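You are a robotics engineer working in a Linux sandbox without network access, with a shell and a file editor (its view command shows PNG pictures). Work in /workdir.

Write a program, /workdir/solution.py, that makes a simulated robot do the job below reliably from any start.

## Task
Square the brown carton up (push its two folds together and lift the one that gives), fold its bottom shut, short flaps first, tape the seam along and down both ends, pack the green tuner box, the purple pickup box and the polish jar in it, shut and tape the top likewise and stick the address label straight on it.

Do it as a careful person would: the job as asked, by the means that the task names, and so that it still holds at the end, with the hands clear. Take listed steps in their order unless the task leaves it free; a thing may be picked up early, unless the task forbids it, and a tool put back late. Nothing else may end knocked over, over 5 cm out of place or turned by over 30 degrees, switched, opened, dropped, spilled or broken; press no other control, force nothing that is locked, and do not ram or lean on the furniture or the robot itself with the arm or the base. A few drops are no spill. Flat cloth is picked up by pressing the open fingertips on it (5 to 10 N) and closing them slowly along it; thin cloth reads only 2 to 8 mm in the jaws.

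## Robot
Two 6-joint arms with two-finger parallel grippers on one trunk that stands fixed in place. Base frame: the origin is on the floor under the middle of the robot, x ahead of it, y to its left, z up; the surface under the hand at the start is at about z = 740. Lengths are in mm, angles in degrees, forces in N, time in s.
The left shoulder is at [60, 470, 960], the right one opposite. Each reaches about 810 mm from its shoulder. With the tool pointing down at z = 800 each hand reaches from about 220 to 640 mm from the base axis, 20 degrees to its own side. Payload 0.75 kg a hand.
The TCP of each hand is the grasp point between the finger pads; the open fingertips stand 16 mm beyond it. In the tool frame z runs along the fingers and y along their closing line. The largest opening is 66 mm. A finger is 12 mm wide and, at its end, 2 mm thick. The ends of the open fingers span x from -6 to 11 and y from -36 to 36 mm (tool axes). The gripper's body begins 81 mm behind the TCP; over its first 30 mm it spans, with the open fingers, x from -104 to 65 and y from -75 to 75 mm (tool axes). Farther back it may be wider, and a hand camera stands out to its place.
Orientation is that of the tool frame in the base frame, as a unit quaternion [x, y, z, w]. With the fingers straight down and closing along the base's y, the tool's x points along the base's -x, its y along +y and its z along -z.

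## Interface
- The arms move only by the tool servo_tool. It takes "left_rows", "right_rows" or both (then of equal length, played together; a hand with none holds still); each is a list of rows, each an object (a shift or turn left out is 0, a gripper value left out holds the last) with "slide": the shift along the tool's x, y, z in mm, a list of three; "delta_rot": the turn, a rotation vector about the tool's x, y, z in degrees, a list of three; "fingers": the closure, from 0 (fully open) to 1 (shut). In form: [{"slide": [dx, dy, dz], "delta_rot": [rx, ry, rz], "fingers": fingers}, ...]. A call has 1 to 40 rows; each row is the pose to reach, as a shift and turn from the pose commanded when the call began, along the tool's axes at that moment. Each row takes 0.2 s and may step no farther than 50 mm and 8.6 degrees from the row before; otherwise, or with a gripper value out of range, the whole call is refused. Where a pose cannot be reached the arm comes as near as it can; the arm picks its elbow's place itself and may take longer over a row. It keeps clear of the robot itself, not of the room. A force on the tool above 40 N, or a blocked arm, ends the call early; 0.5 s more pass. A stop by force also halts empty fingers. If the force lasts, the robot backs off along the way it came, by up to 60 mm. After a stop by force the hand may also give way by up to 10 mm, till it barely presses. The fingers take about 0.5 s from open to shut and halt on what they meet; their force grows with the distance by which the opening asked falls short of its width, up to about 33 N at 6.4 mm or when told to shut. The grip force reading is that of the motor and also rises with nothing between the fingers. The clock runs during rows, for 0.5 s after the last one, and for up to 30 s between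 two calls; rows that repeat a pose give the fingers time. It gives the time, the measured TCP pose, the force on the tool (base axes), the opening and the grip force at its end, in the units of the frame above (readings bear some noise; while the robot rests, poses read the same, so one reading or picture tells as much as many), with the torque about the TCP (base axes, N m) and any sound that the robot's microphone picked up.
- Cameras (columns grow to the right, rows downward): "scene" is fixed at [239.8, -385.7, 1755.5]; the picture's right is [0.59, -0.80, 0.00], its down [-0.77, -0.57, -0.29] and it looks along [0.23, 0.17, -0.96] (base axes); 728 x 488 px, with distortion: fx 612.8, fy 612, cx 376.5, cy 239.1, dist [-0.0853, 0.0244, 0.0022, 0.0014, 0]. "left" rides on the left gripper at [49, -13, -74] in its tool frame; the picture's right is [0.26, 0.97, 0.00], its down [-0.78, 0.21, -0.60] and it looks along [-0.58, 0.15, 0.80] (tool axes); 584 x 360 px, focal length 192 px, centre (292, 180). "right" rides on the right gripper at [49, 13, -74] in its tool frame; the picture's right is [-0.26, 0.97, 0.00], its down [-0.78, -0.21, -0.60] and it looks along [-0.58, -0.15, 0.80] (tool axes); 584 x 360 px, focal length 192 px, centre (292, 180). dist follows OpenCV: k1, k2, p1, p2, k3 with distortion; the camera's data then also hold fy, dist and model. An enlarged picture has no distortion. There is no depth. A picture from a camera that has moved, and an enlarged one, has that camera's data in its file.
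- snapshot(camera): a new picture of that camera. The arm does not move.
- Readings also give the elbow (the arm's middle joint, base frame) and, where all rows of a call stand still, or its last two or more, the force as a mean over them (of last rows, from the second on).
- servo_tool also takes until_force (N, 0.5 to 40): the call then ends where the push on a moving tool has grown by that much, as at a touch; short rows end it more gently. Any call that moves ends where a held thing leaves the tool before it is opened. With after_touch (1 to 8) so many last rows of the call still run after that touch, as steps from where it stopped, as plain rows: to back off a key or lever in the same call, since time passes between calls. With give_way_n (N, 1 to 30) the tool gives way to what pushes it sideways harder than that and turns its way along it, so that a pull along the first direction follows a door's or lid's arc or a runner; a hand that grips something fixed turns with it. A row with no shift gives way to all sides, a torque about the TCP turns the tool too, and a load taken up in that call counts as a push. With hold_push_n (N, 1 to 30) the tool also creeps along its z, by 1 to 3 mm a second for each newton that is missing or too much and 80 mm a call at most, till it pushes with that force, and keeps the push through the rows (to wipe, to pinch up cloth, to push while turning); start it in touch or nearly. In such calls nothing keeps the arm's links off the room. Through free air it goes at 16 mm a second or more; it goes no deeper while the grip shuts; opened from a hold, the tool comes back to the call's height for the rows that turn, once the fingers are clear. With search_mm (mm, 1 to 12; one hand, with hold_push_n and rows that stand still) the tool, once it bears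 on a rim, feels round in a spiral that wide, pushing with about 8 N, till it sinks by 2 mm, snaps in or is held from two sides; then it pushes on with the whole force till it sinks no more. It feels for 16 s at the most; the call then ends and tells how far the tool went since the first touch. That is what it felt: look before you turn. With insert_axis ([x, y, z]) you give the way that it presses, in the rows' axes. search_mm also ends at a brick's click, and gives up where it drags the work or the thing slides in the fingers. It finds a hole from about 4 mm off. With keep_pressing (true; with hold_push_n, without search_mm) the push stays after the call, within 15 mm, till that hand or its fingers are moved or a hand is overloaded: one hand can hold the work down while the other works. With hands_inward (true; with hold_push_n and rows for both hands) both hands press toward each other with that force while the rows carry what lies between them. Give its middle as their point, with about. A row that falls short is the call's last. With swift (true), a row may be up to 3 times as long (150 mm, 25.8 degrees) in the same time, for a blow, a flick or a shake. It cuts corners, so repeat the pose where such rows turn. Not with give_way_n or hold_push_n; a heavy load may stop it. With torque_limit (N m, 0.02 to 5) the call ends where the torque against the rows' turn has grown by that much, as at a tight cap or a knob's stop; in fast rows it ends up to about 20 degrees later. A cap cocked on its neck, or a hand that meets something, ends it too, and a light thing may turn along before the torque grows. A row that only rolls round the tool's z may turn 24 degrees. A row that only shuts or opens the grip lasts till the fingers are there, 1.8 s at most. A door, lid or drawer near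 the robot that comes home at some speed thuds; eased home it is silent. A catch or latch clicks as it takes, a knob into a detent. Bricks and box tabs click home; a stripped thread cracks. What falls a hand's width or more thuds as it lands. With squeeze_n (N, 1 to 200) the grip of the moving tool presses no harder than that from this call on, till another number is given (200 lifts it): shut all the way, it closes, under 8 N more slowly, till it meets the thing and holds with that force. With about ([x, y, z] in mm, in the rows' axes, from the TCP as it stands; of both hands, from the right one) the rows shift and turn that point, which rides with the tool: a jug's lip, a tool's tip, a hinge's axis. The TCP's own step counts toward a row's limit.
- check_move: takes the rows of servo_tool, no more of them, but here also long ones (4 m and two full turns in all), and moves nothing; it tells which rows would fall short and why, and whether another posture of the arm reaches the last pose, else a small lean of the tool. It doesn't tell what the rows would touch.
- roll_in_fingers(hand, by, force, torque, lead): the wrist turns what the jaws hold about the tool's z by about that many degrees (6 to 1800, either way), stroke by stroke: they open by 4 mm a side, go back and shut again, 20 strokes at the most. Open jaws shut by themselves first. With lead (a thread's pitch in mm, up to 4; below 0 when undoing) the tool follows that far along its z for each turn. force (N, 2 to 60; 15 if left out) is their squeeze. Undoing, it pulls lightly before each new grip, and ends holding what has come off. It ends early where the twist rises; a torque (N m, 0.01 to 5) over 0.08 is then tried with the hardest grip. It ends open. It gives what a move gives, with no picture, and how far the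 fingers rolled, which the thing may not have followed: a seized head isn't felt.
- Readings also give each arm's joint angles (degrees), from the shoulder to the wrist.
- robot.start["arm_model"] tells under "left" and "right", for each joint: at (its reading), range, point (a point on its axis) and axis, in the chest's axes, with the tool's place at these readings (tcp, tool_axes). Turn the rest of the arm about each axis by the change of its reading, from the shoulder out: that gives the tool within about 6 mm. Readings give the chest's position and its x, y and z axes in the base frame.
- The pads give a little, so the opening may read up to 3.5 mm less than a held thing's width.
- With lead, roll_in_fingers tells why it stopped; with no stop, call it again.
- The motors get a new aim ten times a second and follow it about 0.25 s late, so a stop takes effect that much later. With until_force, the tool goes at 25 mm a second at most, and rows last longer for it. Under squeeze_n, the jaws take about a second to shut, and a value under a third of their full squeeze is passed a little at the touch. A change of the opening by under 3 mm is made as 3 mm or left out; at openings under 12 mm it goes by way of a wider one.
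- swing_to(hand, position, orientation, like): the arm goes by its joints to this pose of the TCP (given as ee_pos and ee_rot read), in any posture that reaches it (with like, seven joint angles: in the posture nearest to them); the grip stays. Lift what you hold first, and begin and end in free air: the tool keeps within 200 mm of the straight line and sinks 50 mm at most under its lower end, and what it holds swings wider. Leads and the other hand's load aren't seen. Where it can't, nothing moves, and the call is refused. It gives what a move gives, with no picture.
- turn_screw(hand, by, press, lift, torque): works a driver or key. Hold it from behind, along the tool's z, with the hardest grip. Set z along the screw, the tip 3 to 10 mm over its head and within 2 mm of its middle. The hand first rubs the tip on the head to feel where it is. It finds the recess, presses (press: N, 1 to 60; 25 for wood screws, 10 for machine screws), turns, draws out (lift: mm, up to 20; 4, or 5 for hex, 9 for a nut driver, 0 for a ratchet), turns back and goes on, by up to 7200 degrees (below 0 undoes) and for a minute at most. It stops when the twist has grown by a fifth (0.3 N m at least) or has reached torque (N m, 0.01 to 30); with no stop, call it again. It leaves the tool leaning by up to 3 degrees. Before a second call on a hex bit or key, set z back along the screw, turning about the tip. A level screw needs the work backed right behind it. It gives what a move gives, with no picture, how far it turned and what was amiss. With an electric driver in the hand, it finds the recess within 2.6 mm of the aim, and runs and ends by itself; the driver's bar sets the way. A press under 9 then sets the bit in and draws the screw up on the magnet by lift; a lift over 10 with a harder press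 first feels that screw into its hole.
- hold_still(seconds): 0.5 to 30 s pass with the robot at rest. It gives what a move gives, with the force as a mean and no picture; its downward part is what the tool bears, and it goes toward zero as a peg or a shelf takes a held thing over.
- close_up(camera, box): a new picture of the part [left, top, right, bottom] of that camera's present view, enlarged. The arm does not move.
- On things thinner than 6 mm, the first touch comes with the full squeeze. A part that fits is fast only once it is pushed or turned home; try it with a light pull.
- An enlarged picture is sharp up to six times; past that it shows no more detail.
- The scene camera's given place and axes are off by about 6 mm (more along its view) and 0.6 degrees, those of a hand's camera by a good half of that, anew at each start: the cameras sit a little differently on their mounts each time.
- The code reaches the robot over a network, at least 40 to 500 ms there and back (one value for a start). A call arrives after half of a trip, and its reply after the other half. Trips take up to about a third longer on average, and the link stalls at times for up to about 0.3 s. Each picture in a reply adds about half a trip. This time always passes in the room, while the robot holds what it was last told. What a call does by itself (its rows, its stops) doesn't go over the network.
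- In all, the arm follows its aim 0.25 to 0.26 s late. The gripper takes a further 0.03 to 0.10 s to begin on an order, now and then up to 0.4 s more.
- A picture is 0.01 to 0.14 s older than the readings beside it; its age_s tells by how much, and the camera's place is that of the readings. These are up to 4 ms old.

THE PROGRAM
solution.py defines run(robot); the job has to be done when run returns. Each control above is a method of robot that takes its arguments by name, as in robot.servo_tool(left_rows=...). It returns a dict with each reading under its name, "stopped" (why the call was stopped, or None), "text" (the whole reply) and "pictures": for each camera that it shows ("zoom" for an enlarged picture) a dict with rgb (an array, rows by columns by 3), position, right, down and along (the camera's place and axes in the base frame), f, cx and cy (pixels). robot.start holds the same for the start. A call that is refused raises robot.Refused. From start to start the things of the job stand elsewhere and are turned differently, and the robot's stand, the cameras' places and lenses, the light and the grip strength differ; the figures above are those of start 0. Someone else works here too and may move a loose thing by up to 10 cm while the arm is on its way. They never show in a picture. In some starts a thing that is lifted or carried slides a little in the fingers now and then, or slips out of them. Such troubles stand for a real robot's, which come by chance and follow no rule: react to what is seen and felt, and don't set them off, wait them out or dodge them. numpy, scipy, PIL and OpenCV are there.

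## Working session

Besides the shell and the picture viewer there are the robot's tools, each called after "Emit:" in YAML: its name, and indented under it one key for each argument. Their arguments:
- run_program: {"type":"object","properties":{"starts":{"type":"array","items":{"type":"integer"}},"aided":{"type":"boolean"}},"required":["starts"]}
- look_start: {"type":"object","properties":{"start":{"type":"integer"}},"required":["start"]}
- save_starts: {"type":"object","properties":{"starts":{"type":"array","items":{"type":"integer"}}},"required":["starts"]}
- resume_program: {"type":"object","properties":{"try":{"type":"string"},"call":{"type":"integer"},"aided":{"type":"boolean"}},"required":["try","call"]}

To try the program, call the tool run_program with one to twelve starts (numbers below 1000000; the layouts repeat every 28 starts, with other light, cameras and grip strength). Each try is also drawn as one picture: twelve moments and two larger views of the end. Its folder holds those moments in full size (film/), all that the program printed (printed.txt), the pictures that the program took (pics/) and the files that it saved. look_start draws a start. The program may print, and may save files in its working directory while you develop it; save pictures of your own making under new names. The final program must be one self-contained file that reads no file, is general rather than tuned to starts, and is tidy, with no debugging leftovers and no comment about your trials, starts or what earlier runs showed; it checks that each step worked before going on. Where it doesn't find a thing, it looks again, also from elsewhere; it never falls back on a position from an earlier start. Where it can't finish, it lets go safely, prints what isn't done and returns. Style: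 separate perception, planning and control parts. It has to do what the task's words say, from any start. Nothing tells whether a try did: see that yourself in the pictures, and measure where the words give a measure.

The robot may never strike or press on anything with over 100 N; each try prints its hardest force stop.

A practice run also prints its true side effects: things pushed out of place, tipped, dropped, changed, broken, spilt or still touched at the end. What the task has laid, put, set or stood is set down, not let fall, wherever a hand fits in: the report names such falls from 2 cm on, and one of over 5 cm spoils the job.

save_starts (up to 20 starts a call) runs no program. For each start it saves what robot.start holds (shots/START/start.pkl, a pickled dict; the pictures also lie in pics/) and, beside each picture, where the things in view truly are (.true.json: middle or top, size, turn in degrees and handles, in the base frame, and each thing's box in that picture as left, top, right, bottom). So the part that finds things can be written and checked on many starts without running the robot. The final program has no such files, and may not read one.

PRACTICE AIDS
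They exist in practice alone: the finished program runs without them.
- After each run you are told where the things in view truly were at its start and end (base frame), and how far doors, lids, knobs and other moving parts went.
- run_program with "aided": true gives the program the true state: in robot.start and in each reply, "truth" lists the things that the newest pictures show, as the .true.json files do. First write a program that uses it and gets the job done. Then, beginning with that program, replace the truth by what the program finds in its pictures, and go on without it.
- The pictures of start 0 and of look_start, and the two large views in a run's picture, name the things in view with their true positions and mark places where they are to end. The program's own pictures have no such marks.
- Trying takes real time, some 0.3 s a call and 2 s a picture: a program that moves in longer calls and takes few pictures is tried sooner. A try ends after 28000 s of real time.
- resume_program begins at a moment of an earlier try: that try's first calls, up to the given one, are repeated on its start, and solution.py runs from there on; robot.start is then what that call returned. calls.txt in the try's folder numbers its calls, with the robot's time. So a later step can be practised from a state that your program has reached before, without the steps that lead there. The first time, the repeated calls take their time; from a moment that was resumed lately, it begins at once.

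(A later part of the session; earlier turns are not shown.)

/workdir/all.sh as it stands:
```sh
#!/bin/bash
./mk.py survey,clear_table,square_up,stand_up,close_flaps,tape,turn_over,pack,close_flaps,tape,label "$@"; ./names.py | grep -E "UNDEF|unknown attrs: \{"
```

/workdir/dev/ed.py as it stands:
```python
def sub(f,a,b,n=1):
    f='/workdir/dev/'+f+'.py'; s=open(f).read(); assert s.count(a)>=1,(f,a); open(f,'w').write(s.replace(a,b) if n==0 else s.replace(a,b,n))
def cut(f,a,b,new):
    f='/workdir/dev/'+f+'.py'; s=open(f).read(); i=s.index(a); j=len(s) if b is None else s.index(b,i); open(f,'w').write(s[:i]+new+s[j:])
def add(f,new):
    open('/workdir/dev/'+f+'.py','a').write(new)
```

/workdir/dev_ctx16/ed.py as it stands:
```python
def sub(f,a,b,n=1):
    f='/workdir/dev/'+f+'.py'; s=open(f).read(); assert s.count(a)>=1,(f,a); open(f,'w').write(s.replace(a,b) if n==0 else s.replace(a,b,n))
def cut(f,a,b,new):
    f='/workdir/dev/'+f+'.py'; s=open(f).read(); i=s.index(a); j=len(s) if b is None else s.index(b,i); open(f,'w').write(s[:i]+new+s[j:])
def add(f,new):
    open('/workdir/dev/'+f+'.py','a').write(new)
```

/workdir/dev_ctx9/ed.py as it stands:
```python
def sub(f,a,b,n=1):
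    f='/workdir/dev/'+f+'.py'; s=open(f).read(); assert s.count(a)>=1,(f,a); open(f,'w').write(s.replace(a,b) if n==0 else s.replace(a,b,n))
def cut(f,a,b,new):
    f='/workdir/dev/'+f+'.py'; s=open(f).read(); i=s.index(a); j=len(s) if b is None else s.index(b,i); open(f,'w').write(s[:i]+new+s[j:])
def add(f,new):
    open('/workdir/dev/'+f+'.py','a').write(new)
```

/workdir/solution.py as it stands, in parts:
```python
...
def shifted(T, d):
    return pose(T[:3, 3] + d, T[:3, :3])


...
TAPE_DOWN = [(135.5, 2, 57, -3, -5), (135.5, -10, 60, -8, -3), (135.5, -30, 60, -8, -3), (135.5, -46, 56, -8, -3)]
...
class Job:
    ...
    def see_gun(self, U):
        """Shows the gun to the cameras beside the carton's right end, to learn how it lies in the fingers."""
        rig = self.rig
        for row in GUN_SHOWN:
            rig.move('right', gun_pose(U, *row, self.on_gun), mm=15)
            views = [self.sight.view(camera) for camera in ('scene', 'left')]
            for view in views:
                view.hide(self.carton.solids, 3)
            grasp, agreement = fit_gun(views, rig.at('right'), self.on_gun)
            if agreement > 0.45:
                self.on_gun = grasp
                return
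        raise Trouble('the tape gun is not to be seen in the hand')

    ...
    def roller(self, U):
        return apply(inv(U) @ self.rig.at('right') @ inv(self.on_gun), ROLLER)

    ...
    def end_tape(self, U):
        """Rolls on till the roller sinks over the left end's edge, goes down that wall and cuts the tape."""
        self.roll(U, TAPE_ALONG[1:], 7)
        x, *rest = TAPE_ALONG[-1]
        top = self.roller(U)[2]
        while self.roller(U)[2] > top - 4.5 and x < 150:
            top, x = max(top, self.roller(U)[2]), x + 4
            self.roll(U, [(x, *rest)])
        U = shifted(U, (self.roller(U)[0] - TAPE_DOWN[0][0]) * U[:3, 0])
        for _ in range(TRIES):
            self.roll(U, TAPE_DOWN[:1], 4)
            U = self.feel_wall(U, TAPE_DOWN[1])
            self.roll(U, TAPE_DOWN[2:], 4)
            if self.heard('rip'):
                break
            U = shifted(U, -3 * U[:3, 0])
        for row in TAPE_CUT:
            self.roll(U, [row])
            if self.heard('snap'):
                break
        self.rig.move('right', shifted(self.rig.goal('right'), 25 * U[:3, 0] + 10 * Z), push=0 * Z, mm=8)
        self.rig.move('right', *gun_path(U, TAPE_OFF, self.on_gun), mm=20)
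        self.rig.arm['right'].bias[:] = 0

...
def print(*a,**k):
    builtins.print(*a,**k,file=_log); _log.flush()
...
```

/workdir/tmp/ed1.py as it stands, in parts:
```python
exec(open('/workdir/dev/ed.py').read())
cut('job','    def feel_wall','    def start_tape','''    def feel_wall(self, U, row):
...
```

```bash
cd /workdir; grep -n "^TAPE_\|^GUN_" -A1 dev/plan.py | head -50; cat dev/main.py; sed -n 1,169p dev/dbg.py
```

```text
307:GUN_WIDTH = 22.0
308:GUN_GRASP = pose((-80, -22.5, -3), ry(-38) @ np.diag([1.0, -1, -1]))
309-
--
311:GUN_SHOWN = [(-185, -20, -30), (-195, 20, -12), (-175, 30, -40)]
312:TAPE_START = [(-165, -46, -43, 0, 0), (-150, -46, -43, 0, 0)]
313:TAPE_UP = [(-135.5, -46, -43, 6, 0), (-135.5, -22, -43, 7, 2), (-135.5, 2, -42, 7, 3)]
314:TAPE_OVER = [(-134, 14, -38, 5, 4), (-130, 24, -30, 3, 4), (-115, 25, -20, 3, 0), (-100, 18, -12, 3, -8), (-40, 17, -12, 3, -10), (20, 17, -12, 3, -10),
315-             (19, 17, -12, 0, -10)]
316:TAPE_ALONG = [(45, 17, -4, 3, -10), (75, 16, 18, 3, -10), (100, 14, 42, 2, -9), (112, 13, 50, 1, -9)]
317:TAPE_DOWN = [(135.5, 2, 57, -3, -5), (135.5, -10, 60, -8, -3), (135.5, -30, 60, -8, -3), (135.5, -46, 56, -8, -3)]
318:TAPE_CUT = [(136, -47, 44, -5, -3), (138, -52, 37, -4, -3), (138, -60, 37, -4, -3), (138, -67, 37, -4, -3), (139, -74, 39, -4, -3)]
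319:TAPE_OFF = [(168, -15, 40), (168, 30, 40), (145, 75, 40)]
320-
STEPS = [(Job.survey, 'finding the things'), (Job.clear_table, 'making room'), (Job.square_up, 'squaring the carton up'),
         (Job.stand_up, 'standing it up'), (Job.close_flaps, 'folding its bottom shut'), (Job.tape, 'taping its bottom'),
         (Job.turn_over, 'turning it over'), (Job.pack, 'packing'), (Job.close_flaps, 'folding its top shut'),
         (Job.tape, 'taping its top'), (Job.label, 'sticking the label on')]


def run(robot):
    job = Job(robot)
    for i, (step, _) in enumerate(STEPS):
        try:
            step(job)
        except (Trouble, robot.Refused) as trouble:
            job.flaws.append('%s (%s)' % (', '.join(words for _, words in STEPS[i:]), trouble))
            try:
                job.let_go()
            except (Trouble, robot.Refused) as other:
                job.flaws.append('letting go (%s)' % other)
            break
    print('Not done: ' + '; '.join(job.flaws) if job.flaws else 'The carton is packed, taped and labelled.')
import pickle, time, sys, builtins, base64, traceback
np.set_printoptions(precision=1, suppress=True, linewidth=200)
_log=open('log.txt','w')
def print(*a,**k):
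    builtins.print(*a,**k,file=_log); _log.flush()
def I(v): return ','.join('%d'%round(x) for x in v)
BY_START={}; RESUME=None; STAGES=[]; TRUTH={}; JOB=None; VERBOSE=False
_notes=open('notes.txt','w')
_states=open('states.pkl','wb')
STOPS_SEEN=[]
class Proxy:
    def __init__(s,robot): s._r=robot; s.start=robot.start; s.n=0; s.Refused=getattr(robot,'Refused',KeyError)
    def __getattr__(s,k):
        f=getattr(s._r,k)
        def g(*a,**kw):
            r=f(*a,**kw); s.n+=1
            t=r.get('truth',[]); t=t if isinstance(t,list) else t.get('things',[])
            for x in t: TRUTH[x['name'].replace('brown carton ','').replace(' flap','')]=dict(x,n=s.n)
            if r.get('stopped'):
                print('   !%d %s'%(s.n,r['stopped'][:80]))
                if 'force' in r['stopped']:
                    STOPS_SEEN.append(s.n)
                    if len([n for n in STOPS_SEEN if n>s.n-12])==2: raise Trouble('dev: force stops')
            for l in r['text'].split('\n'):
                if l.startswith('heard'): (l.replace('rip','').replace('snap','').strip(', ')!='heard:') and print('   ',s.n,l[:60])
                elif k in('servo_tool','swing_to') and l.strip() and not re.match(r'(left|right)(_| joints allow)|t:|chest|stop',l): print('   note',s.n,l[:200])
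            return r
        return g
def truth(tag='',fresh=True,cam='scene'):
    n0=JOB.rig.robot.n-(0 if fresh else 6)
    if fresh: JOB.rig.robot.snapshot(camera=cam)
    T={k:t for k,t in TRUTH.items() if t['n']>n0}; g=lambda n: '%d'%T[n]['now'] if n in T else '-'; o=[]
    if 'brown carton' in T: t=T['brown carton']; o.append('C %s y%s t%s'%(I(t['centre']),t.get('yaw'),t.get('tilt')))
    o.append('wall '+(g('right wall') if 'right wall' in T else g('left wall')))
    for e in ('bottom','top'):
        v=[g('%s %s'%(k,e)) for k in ('left','right','front','back')]
        if any(x not in '-0' for x in v): o.append(e[0].upper()+'lrfb '+','.join(v))
    print('     ~',tag,'; '.join(o))
def show(tag='',*hands):
    rig=JOB.rig; r=rig.reply; s='[%s] #%d t=%.0f'%(tag,rig.robot.n,r['t'])
    for h in hands or HANDS:
        A=rig.arm[h]
        s+=' | %s %s lag %s F %s w %.0f'%(h[0].upper(),I(apply(A.at,(0,0,16))),I(A.lag),I(A.force),A.width)+(' q '+I(A.q) if margin(A.q)<15 or A.q[2]<45 else '')
    print(s)
def zoom(P,half,cam='scene'):
    v=JOB.sight.view(cam); u=v.project(np.asarray(P,float)); T=v.pose(); h=max(30,half*v.f[0]/max(30,(P-T[:3,3])@T[:3,2])); H,W=v.rgb.shape[:2]; h=min(h,H/2); w=h*W/H
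    x,y=np.clip(u[0],w,W-w),np.clip(u[1],h,H-h); JOB.rig.robot.close_up(camera=cam,box=[int(x-w),int(y-h),int(x+w),int(y+h)])
TRUE={'tape gun':'red tape gun','flat carton':'brown carton'}
def err(t):
    x=TRUTH.get(TRUE.get(t.name,t.name))
    if x is None or t.values is None: return '?'
    p=np.array(x['centre'][:2],float); y=x['yaw']+(90 if t.name in('flat carton','label feeder') else 0)
    if t.name=='tape gun': p=p+(rz(y)@vec(36,8,0))[:2]
    return I([*(t.values[:2]-p),0 if 'jar' in t.name else wrapped(t.values[2]-y,180)])
_locate=locate
def locate(views,thing,middle,reach):
    ok=_locate(views,thing,middle,reach)
    if not ok or VERBOSE: print('   locate #%d'%JOB.rig.robot.n,thing.name,ok,err(thing))
    return ok
def dump(name):
    j=JOB; d={k:v for k,v in j.__dict__.items() if k not in('rig','sight','things','views')}
    import io
    st=dict(name=name,n=j.rig.robot.n,arms={h:a.__dict__ for h,a in j.rig.arm.items()},optics=j.sight.optics.__dict__,things={k:(t.values,t.z) for k,t in j.things.items()},job=freeze(d),truth=TRUTH)
    pickle.dump(st,_states); _states.flush()
def freeze(x):
    if isinstance(x,dict): return {k:freeze(v) for k,v in x.items()}
    if isinstance(x,list): return [freeze(v) for v in x]
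    if type(x).__name__ in('Block','Carton'): return ('obj',type(x).__name__,x.__dict__)
    return x
def thaw(x):
    if isinstance(x,dict): return {k:thaw(v) for k,v in x.items()}
    if isinstance(x,list): return [thaw(v) for v in x]
    if isinstance(x,tuple) and len(x)==3 and isinstance(x[0],str) and x[0]=='obj':
        o=object.__new__(globals()[x[1]]); o.__dict__.update(x[2]); return o
    return x
def restore(robot,st):
    global JOB
    JOB=j=Job(Proxy(robot))
    if st:
        for h in HANDS: j.rig.arm[h].__dict__.update(st['arms'][h])
        j.sight.optics.__dict__.update(st['optics']); j.__dict__.update(thaw(st['job'])); TRUTH.update(st['truth']); j.rig.robot.n=st['n']
        for k,(v,z) in st['things'].items(): j.things[k].values,j.things[k].z=v,z
    return j
def run(robot):
    j=restore(robot,pickle.loads(base64.b64decode(RESUME)) if RESUME else None)
    for name in BY_START.get(tuple(robot.start['left_ee_pos']),STAGES):
        t=time.process_time()
        try: (globals()[name](j) if name.startswith('x_') else getattr(j,name)())
        except Exception as e:
            print('FAILED',name,'#%d'%j.rig.robot.n,repr(e),' < '.join('%s:%d'%(f.name,f.lineno) for f in traceback.extract_tb(e.__traceback__)[::-1][:5])); truth('end'); show('end')
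            builtins.print('FAILED',name,repr(e))
            if type(robot).__name__=='Mock': raise
            return
        if name=='survey': print('  err',' '.join('%s %s'%(k[:5],err(t)) for k,t in j.things.items() if 'carton' not in k),'carton',true_carton(),'|',j.rig.arm['left'].offset,j.rig.arm['right'].offset)
        truth('%s done #%d t=%.0f cpu %.0f:'%(name,j.rig.robot.n+1,j.rig.reply['t'],time.process_time()-t)); dump(name)
_moves=open('moves.pkl','wb'); _drive=Rig.drive
def _d(self,joints,*a,**k):
    r=_drive(self,joints,*a,**k)
    for h in joints:
        A=self.arm[h]
        if not r['stopped']: pickle.dump(dict(h=h,want=A.want,drag=A.drag,q=A.q,read=A.read,cmd=A.order(A.want,A.drag,A.push),push=A.push,F=A.force,w=A.width,n=self.robot.n,step=joints[h][-1]-joints[h][-2] if len(joints[h])>1 else 0*A.want),_moves); _moves.flush()
    return r
Rig.drive=_d

def true_carton():
    t=TRUTH.get('brown carton'); c=JOB.carton
    if t is None or t['n']<JOB.rig.robot.n-4: return '?'
    p=np.array(t['centre'],float); yaw=t['yaw']+90
    w=TRUTH.get('right wall') or TRUTH.get('left wall'); a=w['now']
    if c.z!=Carton.LYING: p=p+rz(yaw)@vec(88.5*np.sin(np.radians(a)),-85*np.cos(np.radians(a)),0)*(1 if c.z==Carton.BOTTOM_UP else -1)
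    return I([*(c.values[:2]-p[:2]),wrapped(c.values[2]-yaw,180),c.values[3]-a])
_fit_carton=fit_carton; LAST=[]
def fit_carton(*a,**k):
    r=_fit_carton(*a,**k); LAST.append('%.2f'%r[1]); return r
_see=Job.see_carton
def see(self,*a,**k):
    LAST.clear()
    try: return _see(self,*a,**k)
    finally: print('   see #%d'%self.rig.robot.n,*LAST,I(self.carton.values),'err',true_carton())
Job.see_carton=see

TRIES=4
def keep(name,views,*extra):
    with open('keep_%s.pkl'%name,'ab') as f: pickle.dump(([{k:(v.__dict__ if k=='optics' else v) for k,v in w.__dict__.items() if k not in('scores','tones')} for w in views],extra),f)
AIDED=lambda: bool(TRUTH)
def wrap(name,after,cls=Job):
    f=getattr(cls,name)
    def g(self,*a,**k):
        r=f(self,*a,**k); after(self,r,*a); return r
    setattr(cls,name,g)
def fmt(x):
    if isinstance(x,(tuple,list)): return '('+' '.join(fmt(v) for v in x)+')'
    if isinstance(x,dict): return fmt(list(x.values()))
    if isinstance(x,np.ndarray): return I(x[:3,3]) if x.shape==(4,4) else I(x.ravel()[:8])
    return '%.3g'%x if isinstance(x,(float,int)) else str(x)
_best=best
def best(options,cost,what,limit=4.0):
    r=_best(options,cost,what,limit)
    if what not in('look','watch the carton','reach the platform') and sys._getframe(2).f_code.co_name!='cost': print('plan',what[:18],fmt(r)[:70],'%.1f'%cost(r))
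    return r
_nearest=nearest
def nearest(hand,T,q):
    r=_nearest(hand,T,q); d=gap(forward(hand,r),T)
    if d[0]>3 or d[1]>2: print('   nearest',hand,I(d),I(r))
    return r
for _n,_h in dict(lift_fold=(),bend_corners=('right',),pull_square=(),fold_right=('right',),pin_right=('right',),fold_left=('left',),fold_back=(),fold_front=('left',),steady=('left',),take_gun=('right',)).items():
    wrap(_n,lambda j,r,*a,n=_n,h=_h:(show(n,*h),AIDED() and truth()))
wrap('put',lambda j,r,h,*a:show('put',h))
wrap('press_down',lambda j,r,h,*a:print('   press',h[0],I(j.rig.arm[h].lag),'%.0f'%-j.rig.arm[h].push[2]))
wrap('follow_carton',lambda j,r,*a:(print('   follow #%d'%j.rig.robot.n,*LAST[-1:],I(j.carton.values),'err',true_carton())))
def show_gun(j,r,U,*a):
    rig=j.rig; A=rig.arm['right']; g=inv(U)@A.at@inv(j.on_gun)
    print('  gun #%d U%s %s phi %.0f lag %s w %.0f'%(rig.robot.n,I([(U-j.carton.seam)[:3,3]@U[:3,0]]),I(apply(g,ROLLER)),np.degrees(np.arctan2(-g[0,0],-g[2,0])),I(A.lag@U[:3,:3]),A.width),*re.findall('rip|snap',''.join(re.findall('heard:.*',rig.reply['text']))))
wrap('roll',show_gun)
_fit_gun=fit_gun
def fit_gun(views,hand,grasp):
    r=_fit_gun(views,hand,grasp); D=r[0]@inv(grasp); D=inv(r[0])@grasp; print('   gunfit',I(D[:3,3]),I(rotvec(D[:3,:3])),'%.2f'%r[1]); return r
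_whole=tape_is_whole
def tape_is_whole(views,c):
    U=c.seam; r=_whole(views,c); J=lambda v:I(np.nan_to_num(100*v,nan=-99))
    print('  TAPE',r,*['%s %s'%(n,J(tape_shown(views,apply(U,lattice((k*123.5,),(0,),np.arange(-4,-70,-8))),U[:3,1],k*U[:3,0]))) for n,k in(('R',-1),('L',1))],'T min',J(tape_shown(views,apply(U,lattice(np.linspace(-114,114,13),(0,),(5.75,))),U[:3,1],Z).min(keepdims=True)))
    keep('tape',views,c.values,c.z)
    if type(JOB.rig.robot._r).__name__!='Mock': zoom(apply(U,(125,0,-20)),90,'left'); zoom(apply(U,(-125,0,-20)),90,'right')
    return r

wrap('see_label',lambda j,r,F:print('   label #%d'%j.rig.robot.n,I(r[0]),'%.2f'%r[1],'at',I(F[:3,3]),'%.0f'%heading(F[:,0]),*[TRUTH.get('address label',{}).get(k) for k in('centre','yaw','tilt')]))
wrap('label',lambda j,r:type(j.rig.robot._r).__name__!='Mock' and zoom(j.carton.seam[:3,3],130))
wrap('carry',lambda j,r,*a:r or print('  LOST',a[1].name,I(j.lost)))
wrap('lower',lambda g,r,*a:r or show('BLOCKED',a[0]),Rig)
```

```bash
cd /workdir; python3 - <<'E'
exec(open('/workdir/dev/ed.py').read())
sub('job',"if agreement > 0.45:\n                self.on_gun","if agreement > 0.35:\n                self.on_gun")
sub('job',"U = shifted(U, (self.roller(U)[0] - TAPE_DOWN[0][0]) * U[:3, 0])","U = shifted(U, (self.roller(U)[0] - TAPE_DOWN[0][0] - 4) * U[:3, 0])")
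sub('dbg',"\nTRIES=4\n","\n")
E
cat > final.py <<'E'
#!/usr/bin/env python3
"""final.py -> solution.py without the development part"""
src='\n\n'.join(open('/workdir/dev/'+a+'.py').read().rstrip('\n')+'\n' for a in 'base shape eye find geo plan job main'.split())
open('/workdir/solution.py','w').write(src)
compile(src,'solution.py','exec')
print(len(src.split('\n')),'lines')
E
chmod +x final.py; ./all.sh; cat lg.sh
```

```text
#!/bin/bash
# lg.sh [run number] [width]: logs of the last run
n=${1:-$(ls /workdir/runs | tail -1 | cut -c1-3)}
for d in /workdir/runs/${n}_*; do echo "== $(basename $d)"; cut -c1-${2:-200} $d/log.txt; grep -v -E '^$|^FAILED' $d/printed.txt | tail -3 | cut -c1-200; done
```

Emit:
run_program:
  starts: [5,20,18,10,44,19,1,2]
  aided: true

```text
start 5: the program ran to its end; ended at 552 s after 363 calls; force stops 0; side effects: pc pickup is still touched; pc tuners is still touched; pc polish is still touched; picture: runs/086_start5/film.png
truly, at the start (base frame, mm): brown carton middle [491.0, -70.0, 742.0], turned -85.0 degrees; green tuner box middle [544.0, 180.0, 757.0], turned -90.0 degrees; brown carton inside top [447.0, -73.0, 828.0], turned -85.0 degrees; purple pickup box middle [436.0, 155.0, 759.0], turned -22.0 degrees; polish jar middle [483.0, 323.0, 761.0], turned -119.0 degrees; address label middle [605.0, 245.0, 815.0], turned -111.0 degrees; brown carton left bottom flap middle [399.0, -42.0, 749.0], turned to 0.0 degrees (shut 90.0, open 0.0); brown carton front bottom flap middle [398.0, -77.0, 742.0], turned to 0.0 degrees (shut 90.0, open 0.0); brown carton left wall middle [488.0, -35.0, 749.0], turned to 2.0 degrees (shut 90.0, open 0.0); brown carton back bottom flap middle [412.0, -247.0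, 752.0], turned to 0.0 degrees (shut 90.0, open 0.0); brown carton back wall middle [505.0, -239.0, 752.0], turned to 178.0 degrees (shut 90.0, open 0.0); brown carton left top flap middle [578.0, -27.0, 749.0], turned to 0.0 degrees (shut 90.0, open 0.0); brown carton front top flap middle [585.0, -62.0, 742.0], turned to 0.0 degrees (shut 90.0, open 0.0); label feeder middle [661.0, 224.0, 777.0], turned -111.0 degrees
truly, at the end (base frame, mm): brown carton middle [494.0, -27.0, 742.0], turned -89.0 degrees; green tuner box middle [1.0, 82.0, 850.0], turned 179.0 degrees; purple pickup box middle [3.0, -81.0, 852.0], turned -1.0 degrees; polish jar middle [7.0, -2.0, 854.0], turned -119.0 degrees; address label middle [605.0, 245.0, 815.0], turned -111.0 degrees; brown carton back bottom flap middle [402.0, -88.0, 905.0], turned to 0.0 degrees (shut 90.0, open 0.0); brown carton back wall middle [496.0, -86.0, 905.0], turned to 110.5 degrees (shut 90.0, open 0.0); brown carton left wall middle [493.0, 65.0, 824.0], turned to 69.5 degrees (shut 90.0, open 0.0); brown carton right bottom flap middle [408.0, -180.0, 822.0], turned to -0.0 degrees (shut 90.0, open 0.0); brown carton right wall middle [498.0, -178.0, 823.0], turned to 69.5 degrees (shut 90.0, open 0.0); brown carton left bottom flap middle [403.0, 63.0, 824.0], turned to 0.0 degrees (shut 90.0, open 0.0); brown carton left top flap middle [583.0, 67.0, 824.0], turned to 0.0 degrees (shut 90.0, open 0.0); brown carton back top flap middle [589.0, -84.0, 905.0], turned to 0.0 degrees (shut 90.0, open 0.0); brown carton right top flap middle [587.0, -176.0, 822.0], turned to -0.0 degrees (shut 90.0, open 0.0); red tape gun middle [574.0, -442.0, 769.0], turned 9.0 degrees; label feeder middle [661.0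, 224.0, 777.0], turned -111.0 degrees
truly, parts that move: brown carton left bottom flap turns from 90 (shut) to 0 (open) degrees: 0 at the start, 0 to 0 on the way, 0 at the end; brown carton front bottom flap turns from 90 (shut) to 0 (open) degrees: 0 at the start, 0 to 0.4 on the way, 0.3 at the end; brown carton left wall turns from 90 (shut) to 0 (open) degrees: 2 at the start, 2 to 134 on the way, 69.5 at the end; brown carton back bottom flap turns from 90 (shut) to 0 (open) degrees: 0 at the start, 0 to 0 on the way, 0 at the end; brown carton back wall turns from 90 (shut) to 0 (open) degrees: 178 at the start, 46 to 178 on the way, 110.5 at the end; brown carton left top flap turns from 90 (shut) to 0 (open) degrees: 0 at the start, 0 to 0 on the way, 0 at the end; brown carton front top flap turns from 90 (shut) to 0 (open) degrees: 0 at the start, 0 to 0.1 on the way, 0.1 at the end; brown carton right bottom flap turns from 90 (shut) to 0 (open) degrees: -0 at the start, -0 to -0 on the way, -0 at the end
FAILED square_up Trouble('the carton would not open')

start 20: the program ran to its end; ended at 604 s after 336 calls; force stops 0; side effects: parts carton back bottom is still touched; pc gun is still touched; pc pickup is still touched; pc tuners is still touched; pc polish is still touched; picture: runs/086_start20/film.png
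truly, at the start (base frame, mm): green tuner box middle [429.0, 22.0, 757.0], turned 112.0 degrees; brown carton inside top [433.0, -271.0, 828.0], turned -78.0 degrees; purple pickup box middle [557.0, 158.0, 759.0], turned -62.0 degrees; polish jar middle [395.0, 188.0, 761.0], turned -71.0 degrees; address label middle [573.0, 7.0, 815.0], turned -88.0 degrees; brown carton left bottom flap middle [381.0, -246.0, 749.0], turned to 0.0 degrees (shut 90.0, open 0.0); brown carton front bottom flap middle [385.0, -282.0, 742.0], turned to 0.0 degrees (shut 90.0, open 0.0); brown carton left wall middle [469.0, -227.0, 749.0], turned to 2.0 degrees (shut 90.0, open 0.0); brown carton back bottom flap middle [420.0, -448.0, 752.0], turned to 0.0 degrees (shut 90.0, open 0.0); brown carton back wall middle [512.0, -428.0, 752.0], turned to 178.0 degrees (shut 90.0, open 0.0); brown carton left top flap middle [557.0, -209.0, 749.0], turned to 0.0 degrees (shut 90.0, open 0.0); brown carton front top flap middle [568.0, -242.0, 742.0], turned to 0.0 degrees (shut 90.0, open 0.0); brown carton right bottom flap middle [431.0, -481.0, 745.0], turned to -0.0 degrees (shut 90.0, open 0.0); brown carton right wall middle [519.0, -462.0, 745.0], turned to 2.0 degrees (shut 90.0, open 0.0); brown carton back top flap middle [604.0, -408.0, 752.0], turned to 0.0 degrees (shut 90.0, open 0.0); brown carton right top flap middle [607.0, -443.0, 745.0], turned to -0.0 degrees (shut 90.0, open 0.0)
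truly, at the end (base frame, mm): brown carton middle [267.0, -292.0, 876.0], turned -57.0 degrees; green tuner box middle [2.0, 2.0, 850.0], turned 179.0 degrees; brown carton inside top [341.0, -244.0, 919.0], turned -57.0 degrees; purple pickup box middle [5.0, 84.0, 852.0], turned 180.0 degrees; address label middle [573.0, 7.0, 815.0], turned -88.0 degrees; brown carton back bottom flap middle [379.0, -222.0, 924.0], turned to 90.0 degrees (shut 90.0, open 0.0); red tape gun middle [529.0, -418.0, 1001.0], turned 133.0 degrees; brown carton back wall middle [414.0, -199.0, 872.0], turned to 90.7 degrees (shut 90.0, open 0.0); brown carton left bottom flap middle [299.0, -179.0, 921.0], turned to 89.7 degrees (shut 90.0, open 0.0); brown carton front bottom flap middle [305.0, -268.0, 926.0], turned to 90.0 degrees (shut 90.0, open 0.0); brown carton left wall middle [275.0, -143.0, 874.0], turned to 89.3 degrees (shut 90.0, open 0.0); brown carton right bottom flap middle [385.0, -311.0, 921.0], turned to 89.7 degrees (shut 90.0, open 0.0); brown carton back top flap middle [425.0, -192.0, 781.0], turned to -20.4 degrees (shut 90.0, open 0.0); brown carton right wall middle [407.0, -348.0, 874.0], turned to 89.3 degrees (shut 90.0, open 0.0); brown carton left top flap middle [274.0, -145.0, 784.0], turned to 2.2 degrees (shut 90.0, open 0.0); brown carton front top flap middle [267.0, -292.0, 783.0], turned to 3.0 degrees (shut 90.0, open 0.0)
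truly, parts that move: brown carton left bottom flap turns from 90 (shut) to 0 (open) degrees: 0 at the start, -1 to 115.9 on the way, 89.7 at the end; brown carton front bottom flap turns from 90 (shut) to 0 (open) degrees: 0 at the start, -1.4 to 90.3 on the way, 90 at the end; brown carton left wall turns from 90 (shut) to 0 (open) degrees: 2 at the start, 2 to 135 on the way, 89.3 at the end; brown carton back bottom flap turns from 90 (shut) to 0 (open) degrees: 0 at the start, -1.2 to 90.3 on the way, 90 at the end; brown carton back wall turns from 90 (shut) to 0 (open) degrees: 178 at the start, 45 to 178 on the way, 90.7 at the end; brown carton left top flap turns from 90 (shut) to 0 (open) degrees: 0 at the start, -1.5 to 2.2 on the way, 2.2 at the end; brown carton front top flap turns from 90 (shut) to 0 (open) degrees: 0 at the start, -0.8 to 8.4 on the way, 3 at the end; brown carton right bottom flap turns from 90 (shut) to 0 (open) degrees: -0 at the start, -0.9 to 105.3 on the way, 89.7 at the end
FAILED tape Trouble('the tape would not catch')

start 18: the program ran to its end; ended at 582 s after 323 calls; force stops 0; side effects: pc gun is still touched; pc pickup is still touched; pc tuners is still touched; pc polish is still touched; picture: runs/086_start18/film.png
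truly, at the start (base frame, mm): brown carton middle [384.0, -204.0, 742.0], turned -89.0 degrees; green tuner box middle [342.0, 198.0, 757.0], turned -109.0 degrees; brown carton inside top [339.0, -205.0, 828.0], turned -89.0 degrees; purple pickup box middle [303.0, -5.0, 759.0], turned 116.0 degrees; polish jar middle [432.0, 168.0, 761.0], turned 179.0 degrees; address label middle [392.0, 16.0, 815.0], turned -101.0 degrees; brown carton back top flap middle [481.0, -372.0, 752.0], turned to 0.0 degrees (shut 90.0, open 0.0); brown carton back wall middle [387.0, -374.0, 752.0], turned to 178.0 degrees (shut 90.0, open 0.0); label feeder middle [451.0, 5.0, 777.0], turned -101.0 degrees; brown carton back bottom flap middle [293.0, -375.0, 752.0], turned to 0.0 degrees (shut 90.0, open 0.0); brown carton front top flap middle [478.0, -203.0, 742.0], turned to 0.0 degrees (shut 90.0, open 0.0); brown carton left top flap middle [473.0, -167.0, 749.0], turned to 0.0 degrees (shut 90.0, open 0.0); brown carton left bottom flap middle [294.0, -170.0, 749.0], turned to 0.0 degrees (shut 90.0, open 0.0); brown carton left wall middle [383.0, -169.0, 749.0], turned to 2.0 degrees (shut 90.0, open 0.0); brown carton front bottom flap middle [290.0, -206.0, 742.0], turned to 0.0 degrees (shut 90.0, open 0.0); leaflet middle [698.0, -178.0, 873.0], turned -90.0 degrees
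truly, at the end (base frame, mm): brown carton middle [357.0, -314.0, 876.0], turned -45.0 degrees; green tuner box middle [8.0, -85.0, 850.0], turned 180.0 degrees; brown carton inside top [418.0, -253.0, 921.0], turned -45.0 degrees; purple pickup box middle [6.0, 79.0, 852.0], turned -1.0 degrees; polish jar middle [7.0, -5.0, 854.0], turned 175.0 degrees; address label middle [392.0, 16.0, 815.0], turned -101.0 degrees; red tape gun middle [635.0, -473.0, 1028.0], turned 129.0 degrees; brown carton right wall middle [505.0, -340.0, 876.0], turned to 89.0 degrees (shut 90.0, open 0.0); brown carton right bottom flap middle [475.0, -309.0, 923.0], turned to 89.9 degrees (shut 90.0, open 0.0); brown carton right top flap middle [505.0, -341.0, 787.0], turned to -0.0 degrees (shut 90.0, open 0.0); brown carton back bottom flap middle [451.0, -224.0, 927.0], turned to 90.1 degrees (shut 90.0, open 0.0); brown carton front bottom flap middle [388.0, -284.0, 927.0], turned to 90.1 degrees (shut 90.0, open 0.0); brown carton left wall middle [334.0, -168.0, 876.0], turned to 89.0 degrees (shut 90.0, open 0.0); brown carton left bottom flap middle [363.0, -199.0, 923.0], turned to 89.9 degrees (shut 90.0, open 0.0); brown carton back wall middle [482.0, -194.0, 876.0], turned to 91.0 degrees (shut 90.0, open 0.0); leaflet middle [698.0, -178.0, 873.0], turned -90.0 degrees
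truly, parts that move: brown carton back top flap turns from 90 (shut) to 0 (open) degrees: 0 at the start, -5.8 to 1.7 on the way, -2 at the end; brown carton back wall turns from 90 (shut) to 0 (open) degrees: 178 at the start, 45 to 178 on the way, 91 at the end; brown carton back bottom flap turns from 90 (shut) to 0 (open) degrees: 0 at the start, -2.3 to 90.3 on the way, 90.1 at the end; brown carton front top flap turns from 90 (shut) to 0 (open) degrees: 0 at the start, -0.3 to 12.1 on the way, 1 at the end; brown carton left top flap turns from 90 (shut) to 0 (open) degrees: 0 at the start, 0 to 0.4 on the way, 0.3 at the end; brown carton left bottom flap turns from 90 (shut) to 0 (open) degrees: 0 at the start, -0.4 to 114.7 on the way, 89.9 at the end; brown carton left wall turns from 90 (shut) to 0 (open) degrees: 2 at the start, 2 to 135 on the way, 89 at the end; brown carton front bottom flap turns from 90 (shut) to 0 (open) degrees: 0 at the start, -3.2 to 90.3 on the way, 90.1 at the end
FAILED tape Trouble('the tape gun is not to be seen in the hand')

start 10: the program ran to its end; ended at 439 s after 243 calls; force stops 0; side effects: parts carton back is still touched; parts carton back bottom is still touched; pc pickup is still touched; pc tuners is still touched; pc polish is still touched; parts carton right bottom is still touched; picture: runs/086_start10/film.png
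truly, at the start (base frame, mm): brown carton middle [427.0, -159.0, 742.0], turned -72.0 degrees; green tuner box middle [531.0, 81.0, 757.0], turned -4.0 degrees; brown carton inside top [385.0, -173.0, 828.0], turned -72.0 degrees; purple pickup box middle [401.0, 140.0, 759.0], turned 166.0 degrees; polish jar middle [440.0, 247.0, 761.0], turned 124.0 degrees; address label middle [507.0, 205.0, 815.0], turned -96.0 degrees; brown carton left bottom flap middle [331.0, -154.0, 749.0], turned to 0.0 degrees (shut 90.0, open 0.0); brown carton left wall middle [416.0, -126.0, 749.0], turned to 2.0 degrees (shut 90.0, open 0.0); brown carton front bottom flap middle [338.0, -189.0, 742.0], turned to 0.0 degrees (shut 90.0, open 0.0); brown carton left top flap middle [502.0, -98.0, 749.0], turned to 0.0 degrees (shut 90.0, open 0.0); brown carton front top flap middle [517.0, -130.0, 742.0], turned to 0.0 degrees (shut 90.0, open 0.0); brown carton back wall middle [481.0, -320.0, 752.0], turned to 178.0 degrees (shut 90.0, open 0.0); brown carton back bottom flap middle [392.0, -350.0, 752.0], turned to 0.0 degrees (shut 90.0, open 0.0); brown carton right bottom flap middle [407.0, -382.0, 745.0], turned to -0.0 degrees (shut 90.0, open 0.0); brown carton right wall middle [492.0, -354.0, 745.0], turned to 2.0 degrees (shut 90.0, open 0.0); brown carton back top flap middle [570.0, -291.0, 752.0], turned to 0.0 degrees (shut 90.0, open 0.0)
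truly, at the end (base frame, mm): brown carton middle [412.0, -363.0, 1103.0], turned -131.0 degrees; green tuner box middle [9.0, 80.0, 850.0], turned 178.0 degrees; brown carton inside top [318.0, -339.0, 1099.0], turned -131.0 degrees; purple pickup box middle [9.0, -84.0, 852.0], turned 0.0 degrees; polish jar middle [9.0, -2.0, 854.0], turned 124.0 degrees; brown carton right bottom flap middle [307.0, -349.0, 1180.0], turned to 82.7 degrees (shut 90.0, open 0.0); brown carton right wall middle [340.0, -314.0, 1227.0], turned to 88.2 degrees (shut 90.0, open 0.0); brown carton back bottom flap middle [219.0, -316.0, 1100.0], turned to -2.6 degrees (shut 90.0, open 0.0); brown carton back wall middle [282.0, -248.0, 1109.0], turned to 91.8 degrees (shut 90.0, open 0.0); brown carton right top flap middle [399.0, -248.0, 1237.0], turned to -1.3 degrees (shut 90.0, open 0.0); brown carton back top flap middle [347.0, -180.0, 1118.0], turned to 3.8 degrees (shut 90.0, open 0.0); brown carton front bottom flap middle [345.0, -428.0, 1094.0], turned to 9.6 degrees (shut 90.0, open 0.0); brown carton left bottom flap middle [320.0, -338.0, 1023.0], turned to 86.0 degrees (shut 90.0, open 0.0); brown carton left top flap middle [415.0, -230.0, 993.0], turned to -0.1 degrees (shut 90.0, open 0.0); brown carton left wall middle [355.0, -297.0, 985.0], turned to 88.2 degrees (shut 90.0, open 0.0); brown carton front top flap middle [474.0, -293.0, 1112.0], turned to 1.3 degrees (shut 90.0, open 0.0)
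truly, parts that move: brown carton left bottom flap turns from 90 (shut) to 0 (open) degrees: 0 at the start, -1.4 to 140.1 on the way, 86 at the end; brown carton left wall turns from 90 (shut) to 0 (open) degrees: 2 at the start, 2 to 135 on the way, 88.2 at the end; brown carton front bottom flap turns from 90 (shut) to 0 (open) degrees: 0 at the start, -1.1 to 18.1 on the way, 9.6 at the end; brown carton left top flap turns from 90 (shut) to 0 (open) degrees: 0 at the start, -0.1 to 0.1 on the way, -0.1 at the end; brown carton front top flap turns from 90 (shut) to 0 (open) degrees: 0 at the start, -1.9 to 3.5 on the way, 1.3 at the end; brown carton back wall turns from 90 (shut) to 0 (open) degrees: 178 at the start, 45 to 178 on the way, 91.8 at the end; brown carton back bottom flap turns from 90 (shut) to 0 (open) degrees: 0 at the start, -11.6 to 50.3 on the way, -2.6 at the end; brown carton right bottom flap turns from 90 (shut) to 0 (open) degrees: -0 at the start, -0.5 to 111.6 on the way, 82.7 at the end
FAILED tape Trouble('the carton is not to be seen')

start 44: the program ran to its end; ended at 1117 s after 632 calls; force stops 0; side effects: none; picture: runs/086_start44/film.png
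truly, at the start (base frame, mm): brown carton middle [358.0, -65.0, 742.0], turned -89.0 degrees; green tuner box middle [417.0, 122.0, 757.0], turned 1.0 degrees; brown carton inside top [313.0, -65.0, 828.0], turned -89.0 degrees; purple pickup box middle [308.0, 157.0, 759.0], turned -82.0 degrees; polish jar middle [442.0, 275.0, 761.0], turned -12.0 degrees; address label middle [557.0, 112.0, 815.0], turned -81.0 degrees; brown carton left wall middle [357.0, -30.0, 749.0], turned to 2.0 degrees (shut 90.0, open 0.0); brown carton left bottom flap middle [267.0, -31.0, 749.0], turned to 0.0 degrees (shut 90.0, open 0.0); brown carton front bottom flap middle [264.0, -66.0, 742.0], turned to 0.0 degrees (shut 90.0, open 0.0); brown carton back wall middle [359.0, -235.0, 752.0], turned to 178.0 degrees (shut 90.0, open 0.0); brown carton left top flap middle [447.0, -29.0, 749.0], turned to 0.0 degrees (shut 90.0, open 0.0); brown carton front top flap middle [451.0, -64.0, 742.0], turned to 0.0 degrees (shut 90.0, open 0.0); brown carton back bottom flap middle [266.0, -236.0, 752.0], turned to 0.0 degrees (shut 90.0, open 0.0); brown carton back top flap middle [453.0, -234.0, 752.0], turned to 0.0 degrees (shut 90.0, open 0.0); label feeder middle [616.0, 122.0, 777.0], turned -81.0 degrees
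truly, at the end (base frame, mm): brown carton middle [531.0, -202.0, 792.0], turned -51.0 degrees; address label middle [557.0, 112.0, 815.0], turned -81.0 degrees; label feeder middle [616.0, 122.0, 777.0], turned -81.0 degrees; red tape gun middle [455.0, -522.0, 769.0], turned 0.0 degrees; brown carton right top flap middle [513.0, -320.0, 839.0], turned to 89.9 degrees (shut 90.0, open 0.0); brown carton back top flap middle [432.0, -287.0, 843.0], turned to 89.8 degrees (shut 90.0, open 0.0); brown carton right wall middle [541.0, -353.0, 792.0], turned to 88.1 degrees (shut 90.0, open 0.0); brown carton back wall middle [398.0, -314.0, 792.0], turned to 91.9 degrees (shut 90.0, open 0.0); brown carton left top flap middle [417.0, -196.0, 839.0], turned to 89.9 degrees (shut 90.0, open 0.0); brown carton left wall middle [388.0, -163.0, 792.0], turned to 88.1 degrees (shut 90.0, open 0.0); brown carton front top flap middle [497.0, -229.0, 843.0], turned to 90.2 degrees (shut 90.0, open 0.0); brown carton right bottom flap middle [513.0, -320.0, 745.0], turned to 89.7 degrees (shut 90.0, open 0.0); brown carton back bottom flap middle [432.0, -287.0, 742.0], turned to 90.0 degrees (shut 90.0, open 0.0)
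truly, parts that move: brown carton left wall turns from 90 (shut) to 0 (open) degrees: 2 at the start, 2 to 135 on the way, 88.1 at the end; brown carton left bottom flap turns from 90 (shut) to 0 (open) degrees: 0 at the start, 0 to 133.4 on the way, 89.7 at the end; brown carton front bottom flap turns from 90 (shut) to 0 (open) degrees: 0 at the start, -1.7 to 90.3 on the way, 90 at the end; brown carton back wall turns from 90 (shut) to 0 (open) degrees: 178 at the start, 45 to 178 on the way, 91.9 at the end; brown carton left top flap turns from 90 (shut) to 0 (open) degrees: 0 at the start, 0 to 102.5 on the way, 89.9 at the end; brown carton front top flap turns from 90 (shut) to 0 (open) degrees: 0 at the start, -1 to 90.3 on the way, 90.2 at the end; brown carton back bottom flap turns from 90 (shut) to 0 (open) degrees: 0 at the start, -1.2 to 90.3 on the way, 90 at the end; brown carton back top flap turns from 90 (shut) to 0 (open) degrees: 0 at the start, -3.4 to 90.3 on the way, 89.8 at the end
FAILED label Trouble('no way to take the label')

start 19: the program ran to its end; ended at 567 s after 317 calls; force stops 0; side effects: pc pickup is still touched; pc tuners is still touched; pc polish is still touched; picture: runs/086_start19/film.png
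truly, at the start (base frame, mm): brown carton middle [318.0, -164.0, 742.0], turned -70.0 degrees; green tuner box middle [387.0, 226.0, 757.0], turned 53.0 degrees; brown carton inside top [276.0, -179.0, 828.0], turned -70.0 degrees; purple pickup box middle [331.0, 44.0, 759.0], turned 92.0 degrees; polish jar middle [281.0, 309.0, 761.0], turned -52.0 degrees; address label middle [410.0, 50.0, 815.0], turned -73.0 degrees; label feeder middle [467.0, 68.0, 777.0], turned -73.0 degrees; brown carton left top flap middle [390.0, -100.0, 749.0], turned to 0.0 degrees (shut 90.0, open 0.0); brown carton back wall middle [376.0, -323.0, 752.0], turned to 178.0 degrees (shut 90.0, open 0.0); brown carton left wall middle [306.0, -131.0, 749.0], turned to 2.0 degrees (shut 90.0, open 0.0); brown carton back top flap middle [464.0, -291.0, 752.0], turned to 0.0 degrees (shut 90.0, open 0.0); brown carton front top flap middle [406.0, -132.0, 742.0], turned to 0.0 degrees (shut 90.0, open 0.0); brown carton back bottom flap middle [288.0, -356.0, 752.0], turned to 0.0 degrees (shut 90.0, open 0.0); brown carton front bottom flap middle [230.0, -196.0, 742.0], turned to 0.0 degrees (shut 90.0, open 0.0); brown carton left bottom flap middle [221.0, -162.0, 749.0], turned to 0.0 degrees (shut 90.0, open 0.0); leaflet middle [698.0, -129.0, 873.0], turned -102.0 degrees
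truly, at the end (base frame, mm): brown carton middle [201.0, 65.0, 876.0], turned -78.0 degrees; green tuner box middle [6.0, -84.0, 850.0], turned 0.0 degrees; brown carton inside top [285.0, 83.0, 921.0], turned -78.0 degrees; purple pickup box middle [5.0, 79.0, 852.0], turned -179.0 degrees; polish jar middle [8.0, -4.0, 854.0], turned -51.0 degrees; brown carton right bottom flap middle [304.0, 4.0, 923.0], turned to 89.7 degrees (shut 90.0, open 0.0); brown carton back bottom flap middle [330.0, 86.0, 927.0], turned to 89.7 degrees (shut 90.0, open 0.0); brown carton front bottom flap middle [243.0, 74.0, 927.0], turned to 89.7 degrees (shut 90.0, open 0.0); brown carton left bottom flap middle [268.0, 157.0, 923.0], turned to 89.7 degrees (shut 90.0, open 0.0); brown carton right wall middle [311.0, -39.0, 876.0], turned to 87.7 degrees (shut 90.0, open 0.0); brown carton back wall middle [372.0, 95.0, 876.0], turned to 92.3 degrees (shut 90.0, open 0.0); brown carton left wall middle [261.0, 199.0, 876.0], turned to 87.7 degrees (shut 90.0, open 0.0); brown carton right top flap middle [311.0, -39.0, 787.0], turned to 0.1 degrees (shut 90.0, open 0.0); brown carton front top flap middle [201.0, 66.0, 783.0], turned to 0.7 degrees (shut 90.0, open 0.0); label feeder middle [467.0, 68.0, 777.0], turned -73.0 degrees
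truly, parts that move: brown carton left top flap turns from 90 (shut) to 0 (open) degrees: 0 at the start, -0.4 to 0 on the way, -0.3 at the end; brown carton back wall turns from 90 (shut) to 0 (open) degrees: 178 at the start, 45 to 178 on the way, 92.3 at the end; brown carton left wall turns from 90 (shut) to 0 (open) degrees: 2 at the start, 2 to 135 on the way, 87.7 at the end; brown carton back top flap turns from 90 (shut) to 0 (open) degrees: 0 at the start, -0.5 to 1.7 on the way, 0.3 at the end; brown carton front top flap turns from 90 (shut) to 0 (open) degrees: 0 at the start, -2.8 to 13.3 on the way, 0.7 at the end; brown carton back bottom flap turns from 90 (shut) to 0 (open) degrees: 0 at the start, -1.5 to 90.3 on the way, 89.7 at the end; brown carton front bottom flap turns from 90 (shut) to 0 (open) degrees: 0 at the start, -1.7 to 90.3 on the way, 89.7 at the end; brown carton left bottom flap turns from 90 (shut) to 0 (open) degrees: 0 at the start, 0 to 115.2 on the way, 89.7 at the end
FAILED tape Trouble('the carton is not to be seen')

start 1: the program ran to its end; ended at 1018 s after 579 calls; force stops 0; side effects: none; picture: runs/086_start1/film.png
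truly, at the start (base frame, mm): brown carton middle [399.0, -238.0, 742.0], turned -98.0 degrees; green tuner box middle [456.0, 12.0, 757.0], turned -131.0 degrees; brown carton inside top [355.0, -232.0, 828.0], turned -98.0 degrees; purple pickup box middle [336.0, 195.0, 759.0], turned -15.0 degrees; polish jar middle [333.0, 73.0, 761.0], turned 33.0 degrees; address label middle [569.0, 10.0, 815.0], turned -71.0 degrees; brown carton left wall middle [404.0, -203.0, 749.0], turned to 2.0 degrees (shut 90.0, open 0.0); brown carton back wall middle [375.0, -406.0, 752.0], turned to 178.0 degrees (shut 90.0, open 0.0); brown carton front top flap middle [492.0, -251.0, 742.0], turned to 0.0 degrees (shut 90.0, open 0.0); brown carton left top flap middle [493.0, -216.0, 749.0], turned to 0.0 degrees (shut 90.0, open 0.0); brown carton back top flap middle [468.0, -419.0, 752.0], turned to 0.0 degrees (shut 90.0, open 0.0); brown carton front bottom flap middle [306.0, -225.0, 742.0], turned to 0.0 degrees (shut 90.0, open 0.0); brown carton left bottom flap middle [314.0, -191.0, 749.0], turned to 0.0 degrees (shut 90.0, open 0.0); brown carton back bottom flap middle [282.0, -393.0, 752.0], turned to 0.0 degrees (shut 90.0, open 0.0); label feeder middle [625.0, 30.0, 777.0], turned -71.0 degrees; red tape gun middle [504.0, -610.0, 769.0], turned -5.0 degrees
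truly, at the end (base frame, mm): brown carton middle [511.0, -159.0, 792.0], turned -57.0 degrees; address label middle [466.0, -172.0, 845.0], turned -151.0 degrees; brown carton left top flap middle [398.0, -141.0, 839.0], turned to 90.0 degrees (shut 90.0, open 0.0); brown carton right top flap middle [480.0, -275.0, 839.0], turned to 90.0 degrees (shut 90.0, open 0.0); brown carton left wall middle [374.0, -105.0, 792.0], turned to 87.8 degrees (shut 90.0, open 0.0); brown carton back top flap middle [404.0, -234.0, 843.0], turned to 90.0 degrees (shut 90.0, open 0.0); brown carton front top flap middle [474.0, -182.0, 843.0], turned to 90.3 degrees (shut 90.0, open 0.0); brown carton right wall middle [505.0, -311.0, 792.0], turned to 87.8 degrees (shut 90.0, open 0.0); red tape gun middle [523.0, -612.0, 769.0], turned -6.0 degrees; brown carton back wall middle [368.0, -257.0, 792.0], turned to 92.2 degrees (shut 90.0, open 0.0); label feeder middle [625.0, 30.0, 777.0], turned -71.0 degrees
truly, parts that move: brown carton left wall turns from 90 (shut) to 0 (open) degrees: 2 at the start, 2 to 135 on the way, 87.8 at the end; brown carton back wall turns from 90 (shut) to 0 (open) degrees: 178 at the start, 45 to 178 on the way, 92.2 at the end; brown carton front top flap turns from 90 (shut) to 0 (open) degrees: 0 at the start, -1.5 to 90.3 on the way, 90.3 at the end; brown carton left top flap turns from 90 (shut) to 0 (open) degrees: 0 at the start, -0.4 to 102.5 on the way, 90 at the end; brown carton back top flap turns from 90 (shut) to 0 (open) degrees: 0 at the start, -0.5 to 90.3 on the way, 90 at the end; brown carton front bottom flap turns from 90 (shut) to 0 (open) degrees: 0 at the start, -1.5 to 90.3 on the way, 90 at the end; brown carton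 left bottom flap turns from 90 (shut) to 0 (open) degrees: 0 at the start, -1.3 to 114.8 on the way, 89.7 at the end; brown carton back bottom flap turns from 90 (shut) to 0 (open) degrees: 0 at the start, -1.5 to 90.3 on the way, 90 at the end

start 2: the program ran to its end; ended at 1007 s after 586 calls; force stops 0; side effects: none; picture: runs/086_start2/film.png
truly, at the start (base frame, mm): brown carton middle [445.0, -165.0, 742.0], turned -90.0 degrees; green tuner box middle [472.0, 33.0, 757.0], turned -90.0 degrees; brown carton inside top [400.0, -165.0, 828.0], turned -90.0 degrees; purple pickup box middle [332.0, 174.0, 759.0], turned 177.0 degrees; polish jar middle [329.0, 263.0, 761.0], turned 124.0 degrees; address label middle [516.0, 75.0, 815.0], turned -90.0 degrees; brown carton left bottom flap middle [355.0, -130.0, 749.0], turned to 0.0 degrees (shut 90.0, open 0.0); brown carton front bottom flap middle [351.0, -165.0, 742.0], turned to 0.0 degrees (shut 90.0, open 0.0); label feeder middle [576.0, 75.0, 777.0], turned -90.0 degrees; brown carton left wall middle [445.0, -130.0, 749.0], turned to 2.0 degrees (shut 90.0, open 0.0); brown carton back bottom flap middle [351.0, -335.0, 752.0], turned to 0.0 degrees (shut 90.0, open 0.0); brown carton left top flap middle [535.0, -130.0, 749.0], turned to 0.0 degrees (shut 90.0, open 0.0); brown carton front top flap middle [539.0, -165.0, 742.0], turned to 0.0 degrees (shut 90.0, open 0.0); brown carton back wall middle [445.0, -335.0, 752.0], turned to 178.0 degrees (shut 90.0, open 0.0); brown carton back top flap middle [539.0, -335.0, 752.0], turned to 0.0 degrees (shut 90.0, open 0.0)
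truly, at the end (base frame, mm): brown carton middle [503.0, -172.0, 792.0], turned -58.0 degrees; address label middle [455.0, -185.0, 845.0], turned -150.0 degrees; brown carton left top flap middle [387.0, -152.0, 839.0], turned to 90.0 degrees (shut 90.0, open 0.0); brown carton right top flap middle [472.0, -284.0, 839.0], turned to 90.0 degrees (shut 90.0, open 0.0); brown carton left wall middle [364.0, -115.0, 792.0], turned to 90.4 degrees (shut 90.0, open 0.0); red tape gun middle [475.0, -595.0, 769.0], turned 7.0 degrees; brown carton back top flap middle [392.0, -241.0, 843.0], turned to 90.0 degrees (shut 90.0, open 0.0); brown carton right wall middle [494.0, -321.0, 792.0], turned to 90.4 degrees (shut 90.0, open 0.0); label feeder middle [576.0, 75.0, 777.0], turned -90.0 degrees; brown carton front top flap middle [467.0, -195.0, 843.0], turned to 90.3 degrees (shut 90.0, open 0.0); brown carton back wall middle [356.0, -264.0, 792.0], turned to 89.6 degrees (shut 90.0, open 0.0)
truly, parts that move: brown carton left bottom flap turns from 90 (shut) to 0 (open) degrees: 0 at the start, -0.6 to 128.7 on the way, 89.7 at the end; brown carton front bottom flap turns from 90 (shut) to 0 (open) degrees: 0 at the start, -1.5 to 90.3 on the way, 90 at the end; brown carton left wall turns from 90 (shut) to 0 (open) degrees: 2 at the start, 2 to 135 on the way, 90.4 at the end; brown carton back bottom flap turns from 90 (shut) to 0 (open) degrees: 0 at the start, -2.4 to 90.3 on the way, 90 at the end; brown carton left top flap turns from 90 (shut) to 0 (open) degrees: 0 at the start, -0.5 to 102.4 on the way, 90 at the end; brown carton front top flap turns from 90 (shut) to 0 (open) degrees: 0 at the start, -1.2 to 90.3 on the way, 90.3 at the end;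 brown carton back wall turns from 90 (shut) to 0 (open) degrees: 178 at the start, 45 to 178 on the way, 89.6 at the end; brown carton back top flap turns from 90 (shut) to 0 (open) degrees: 0 at the start, -1.3 to 90.3 on the way, 90 at the end
```

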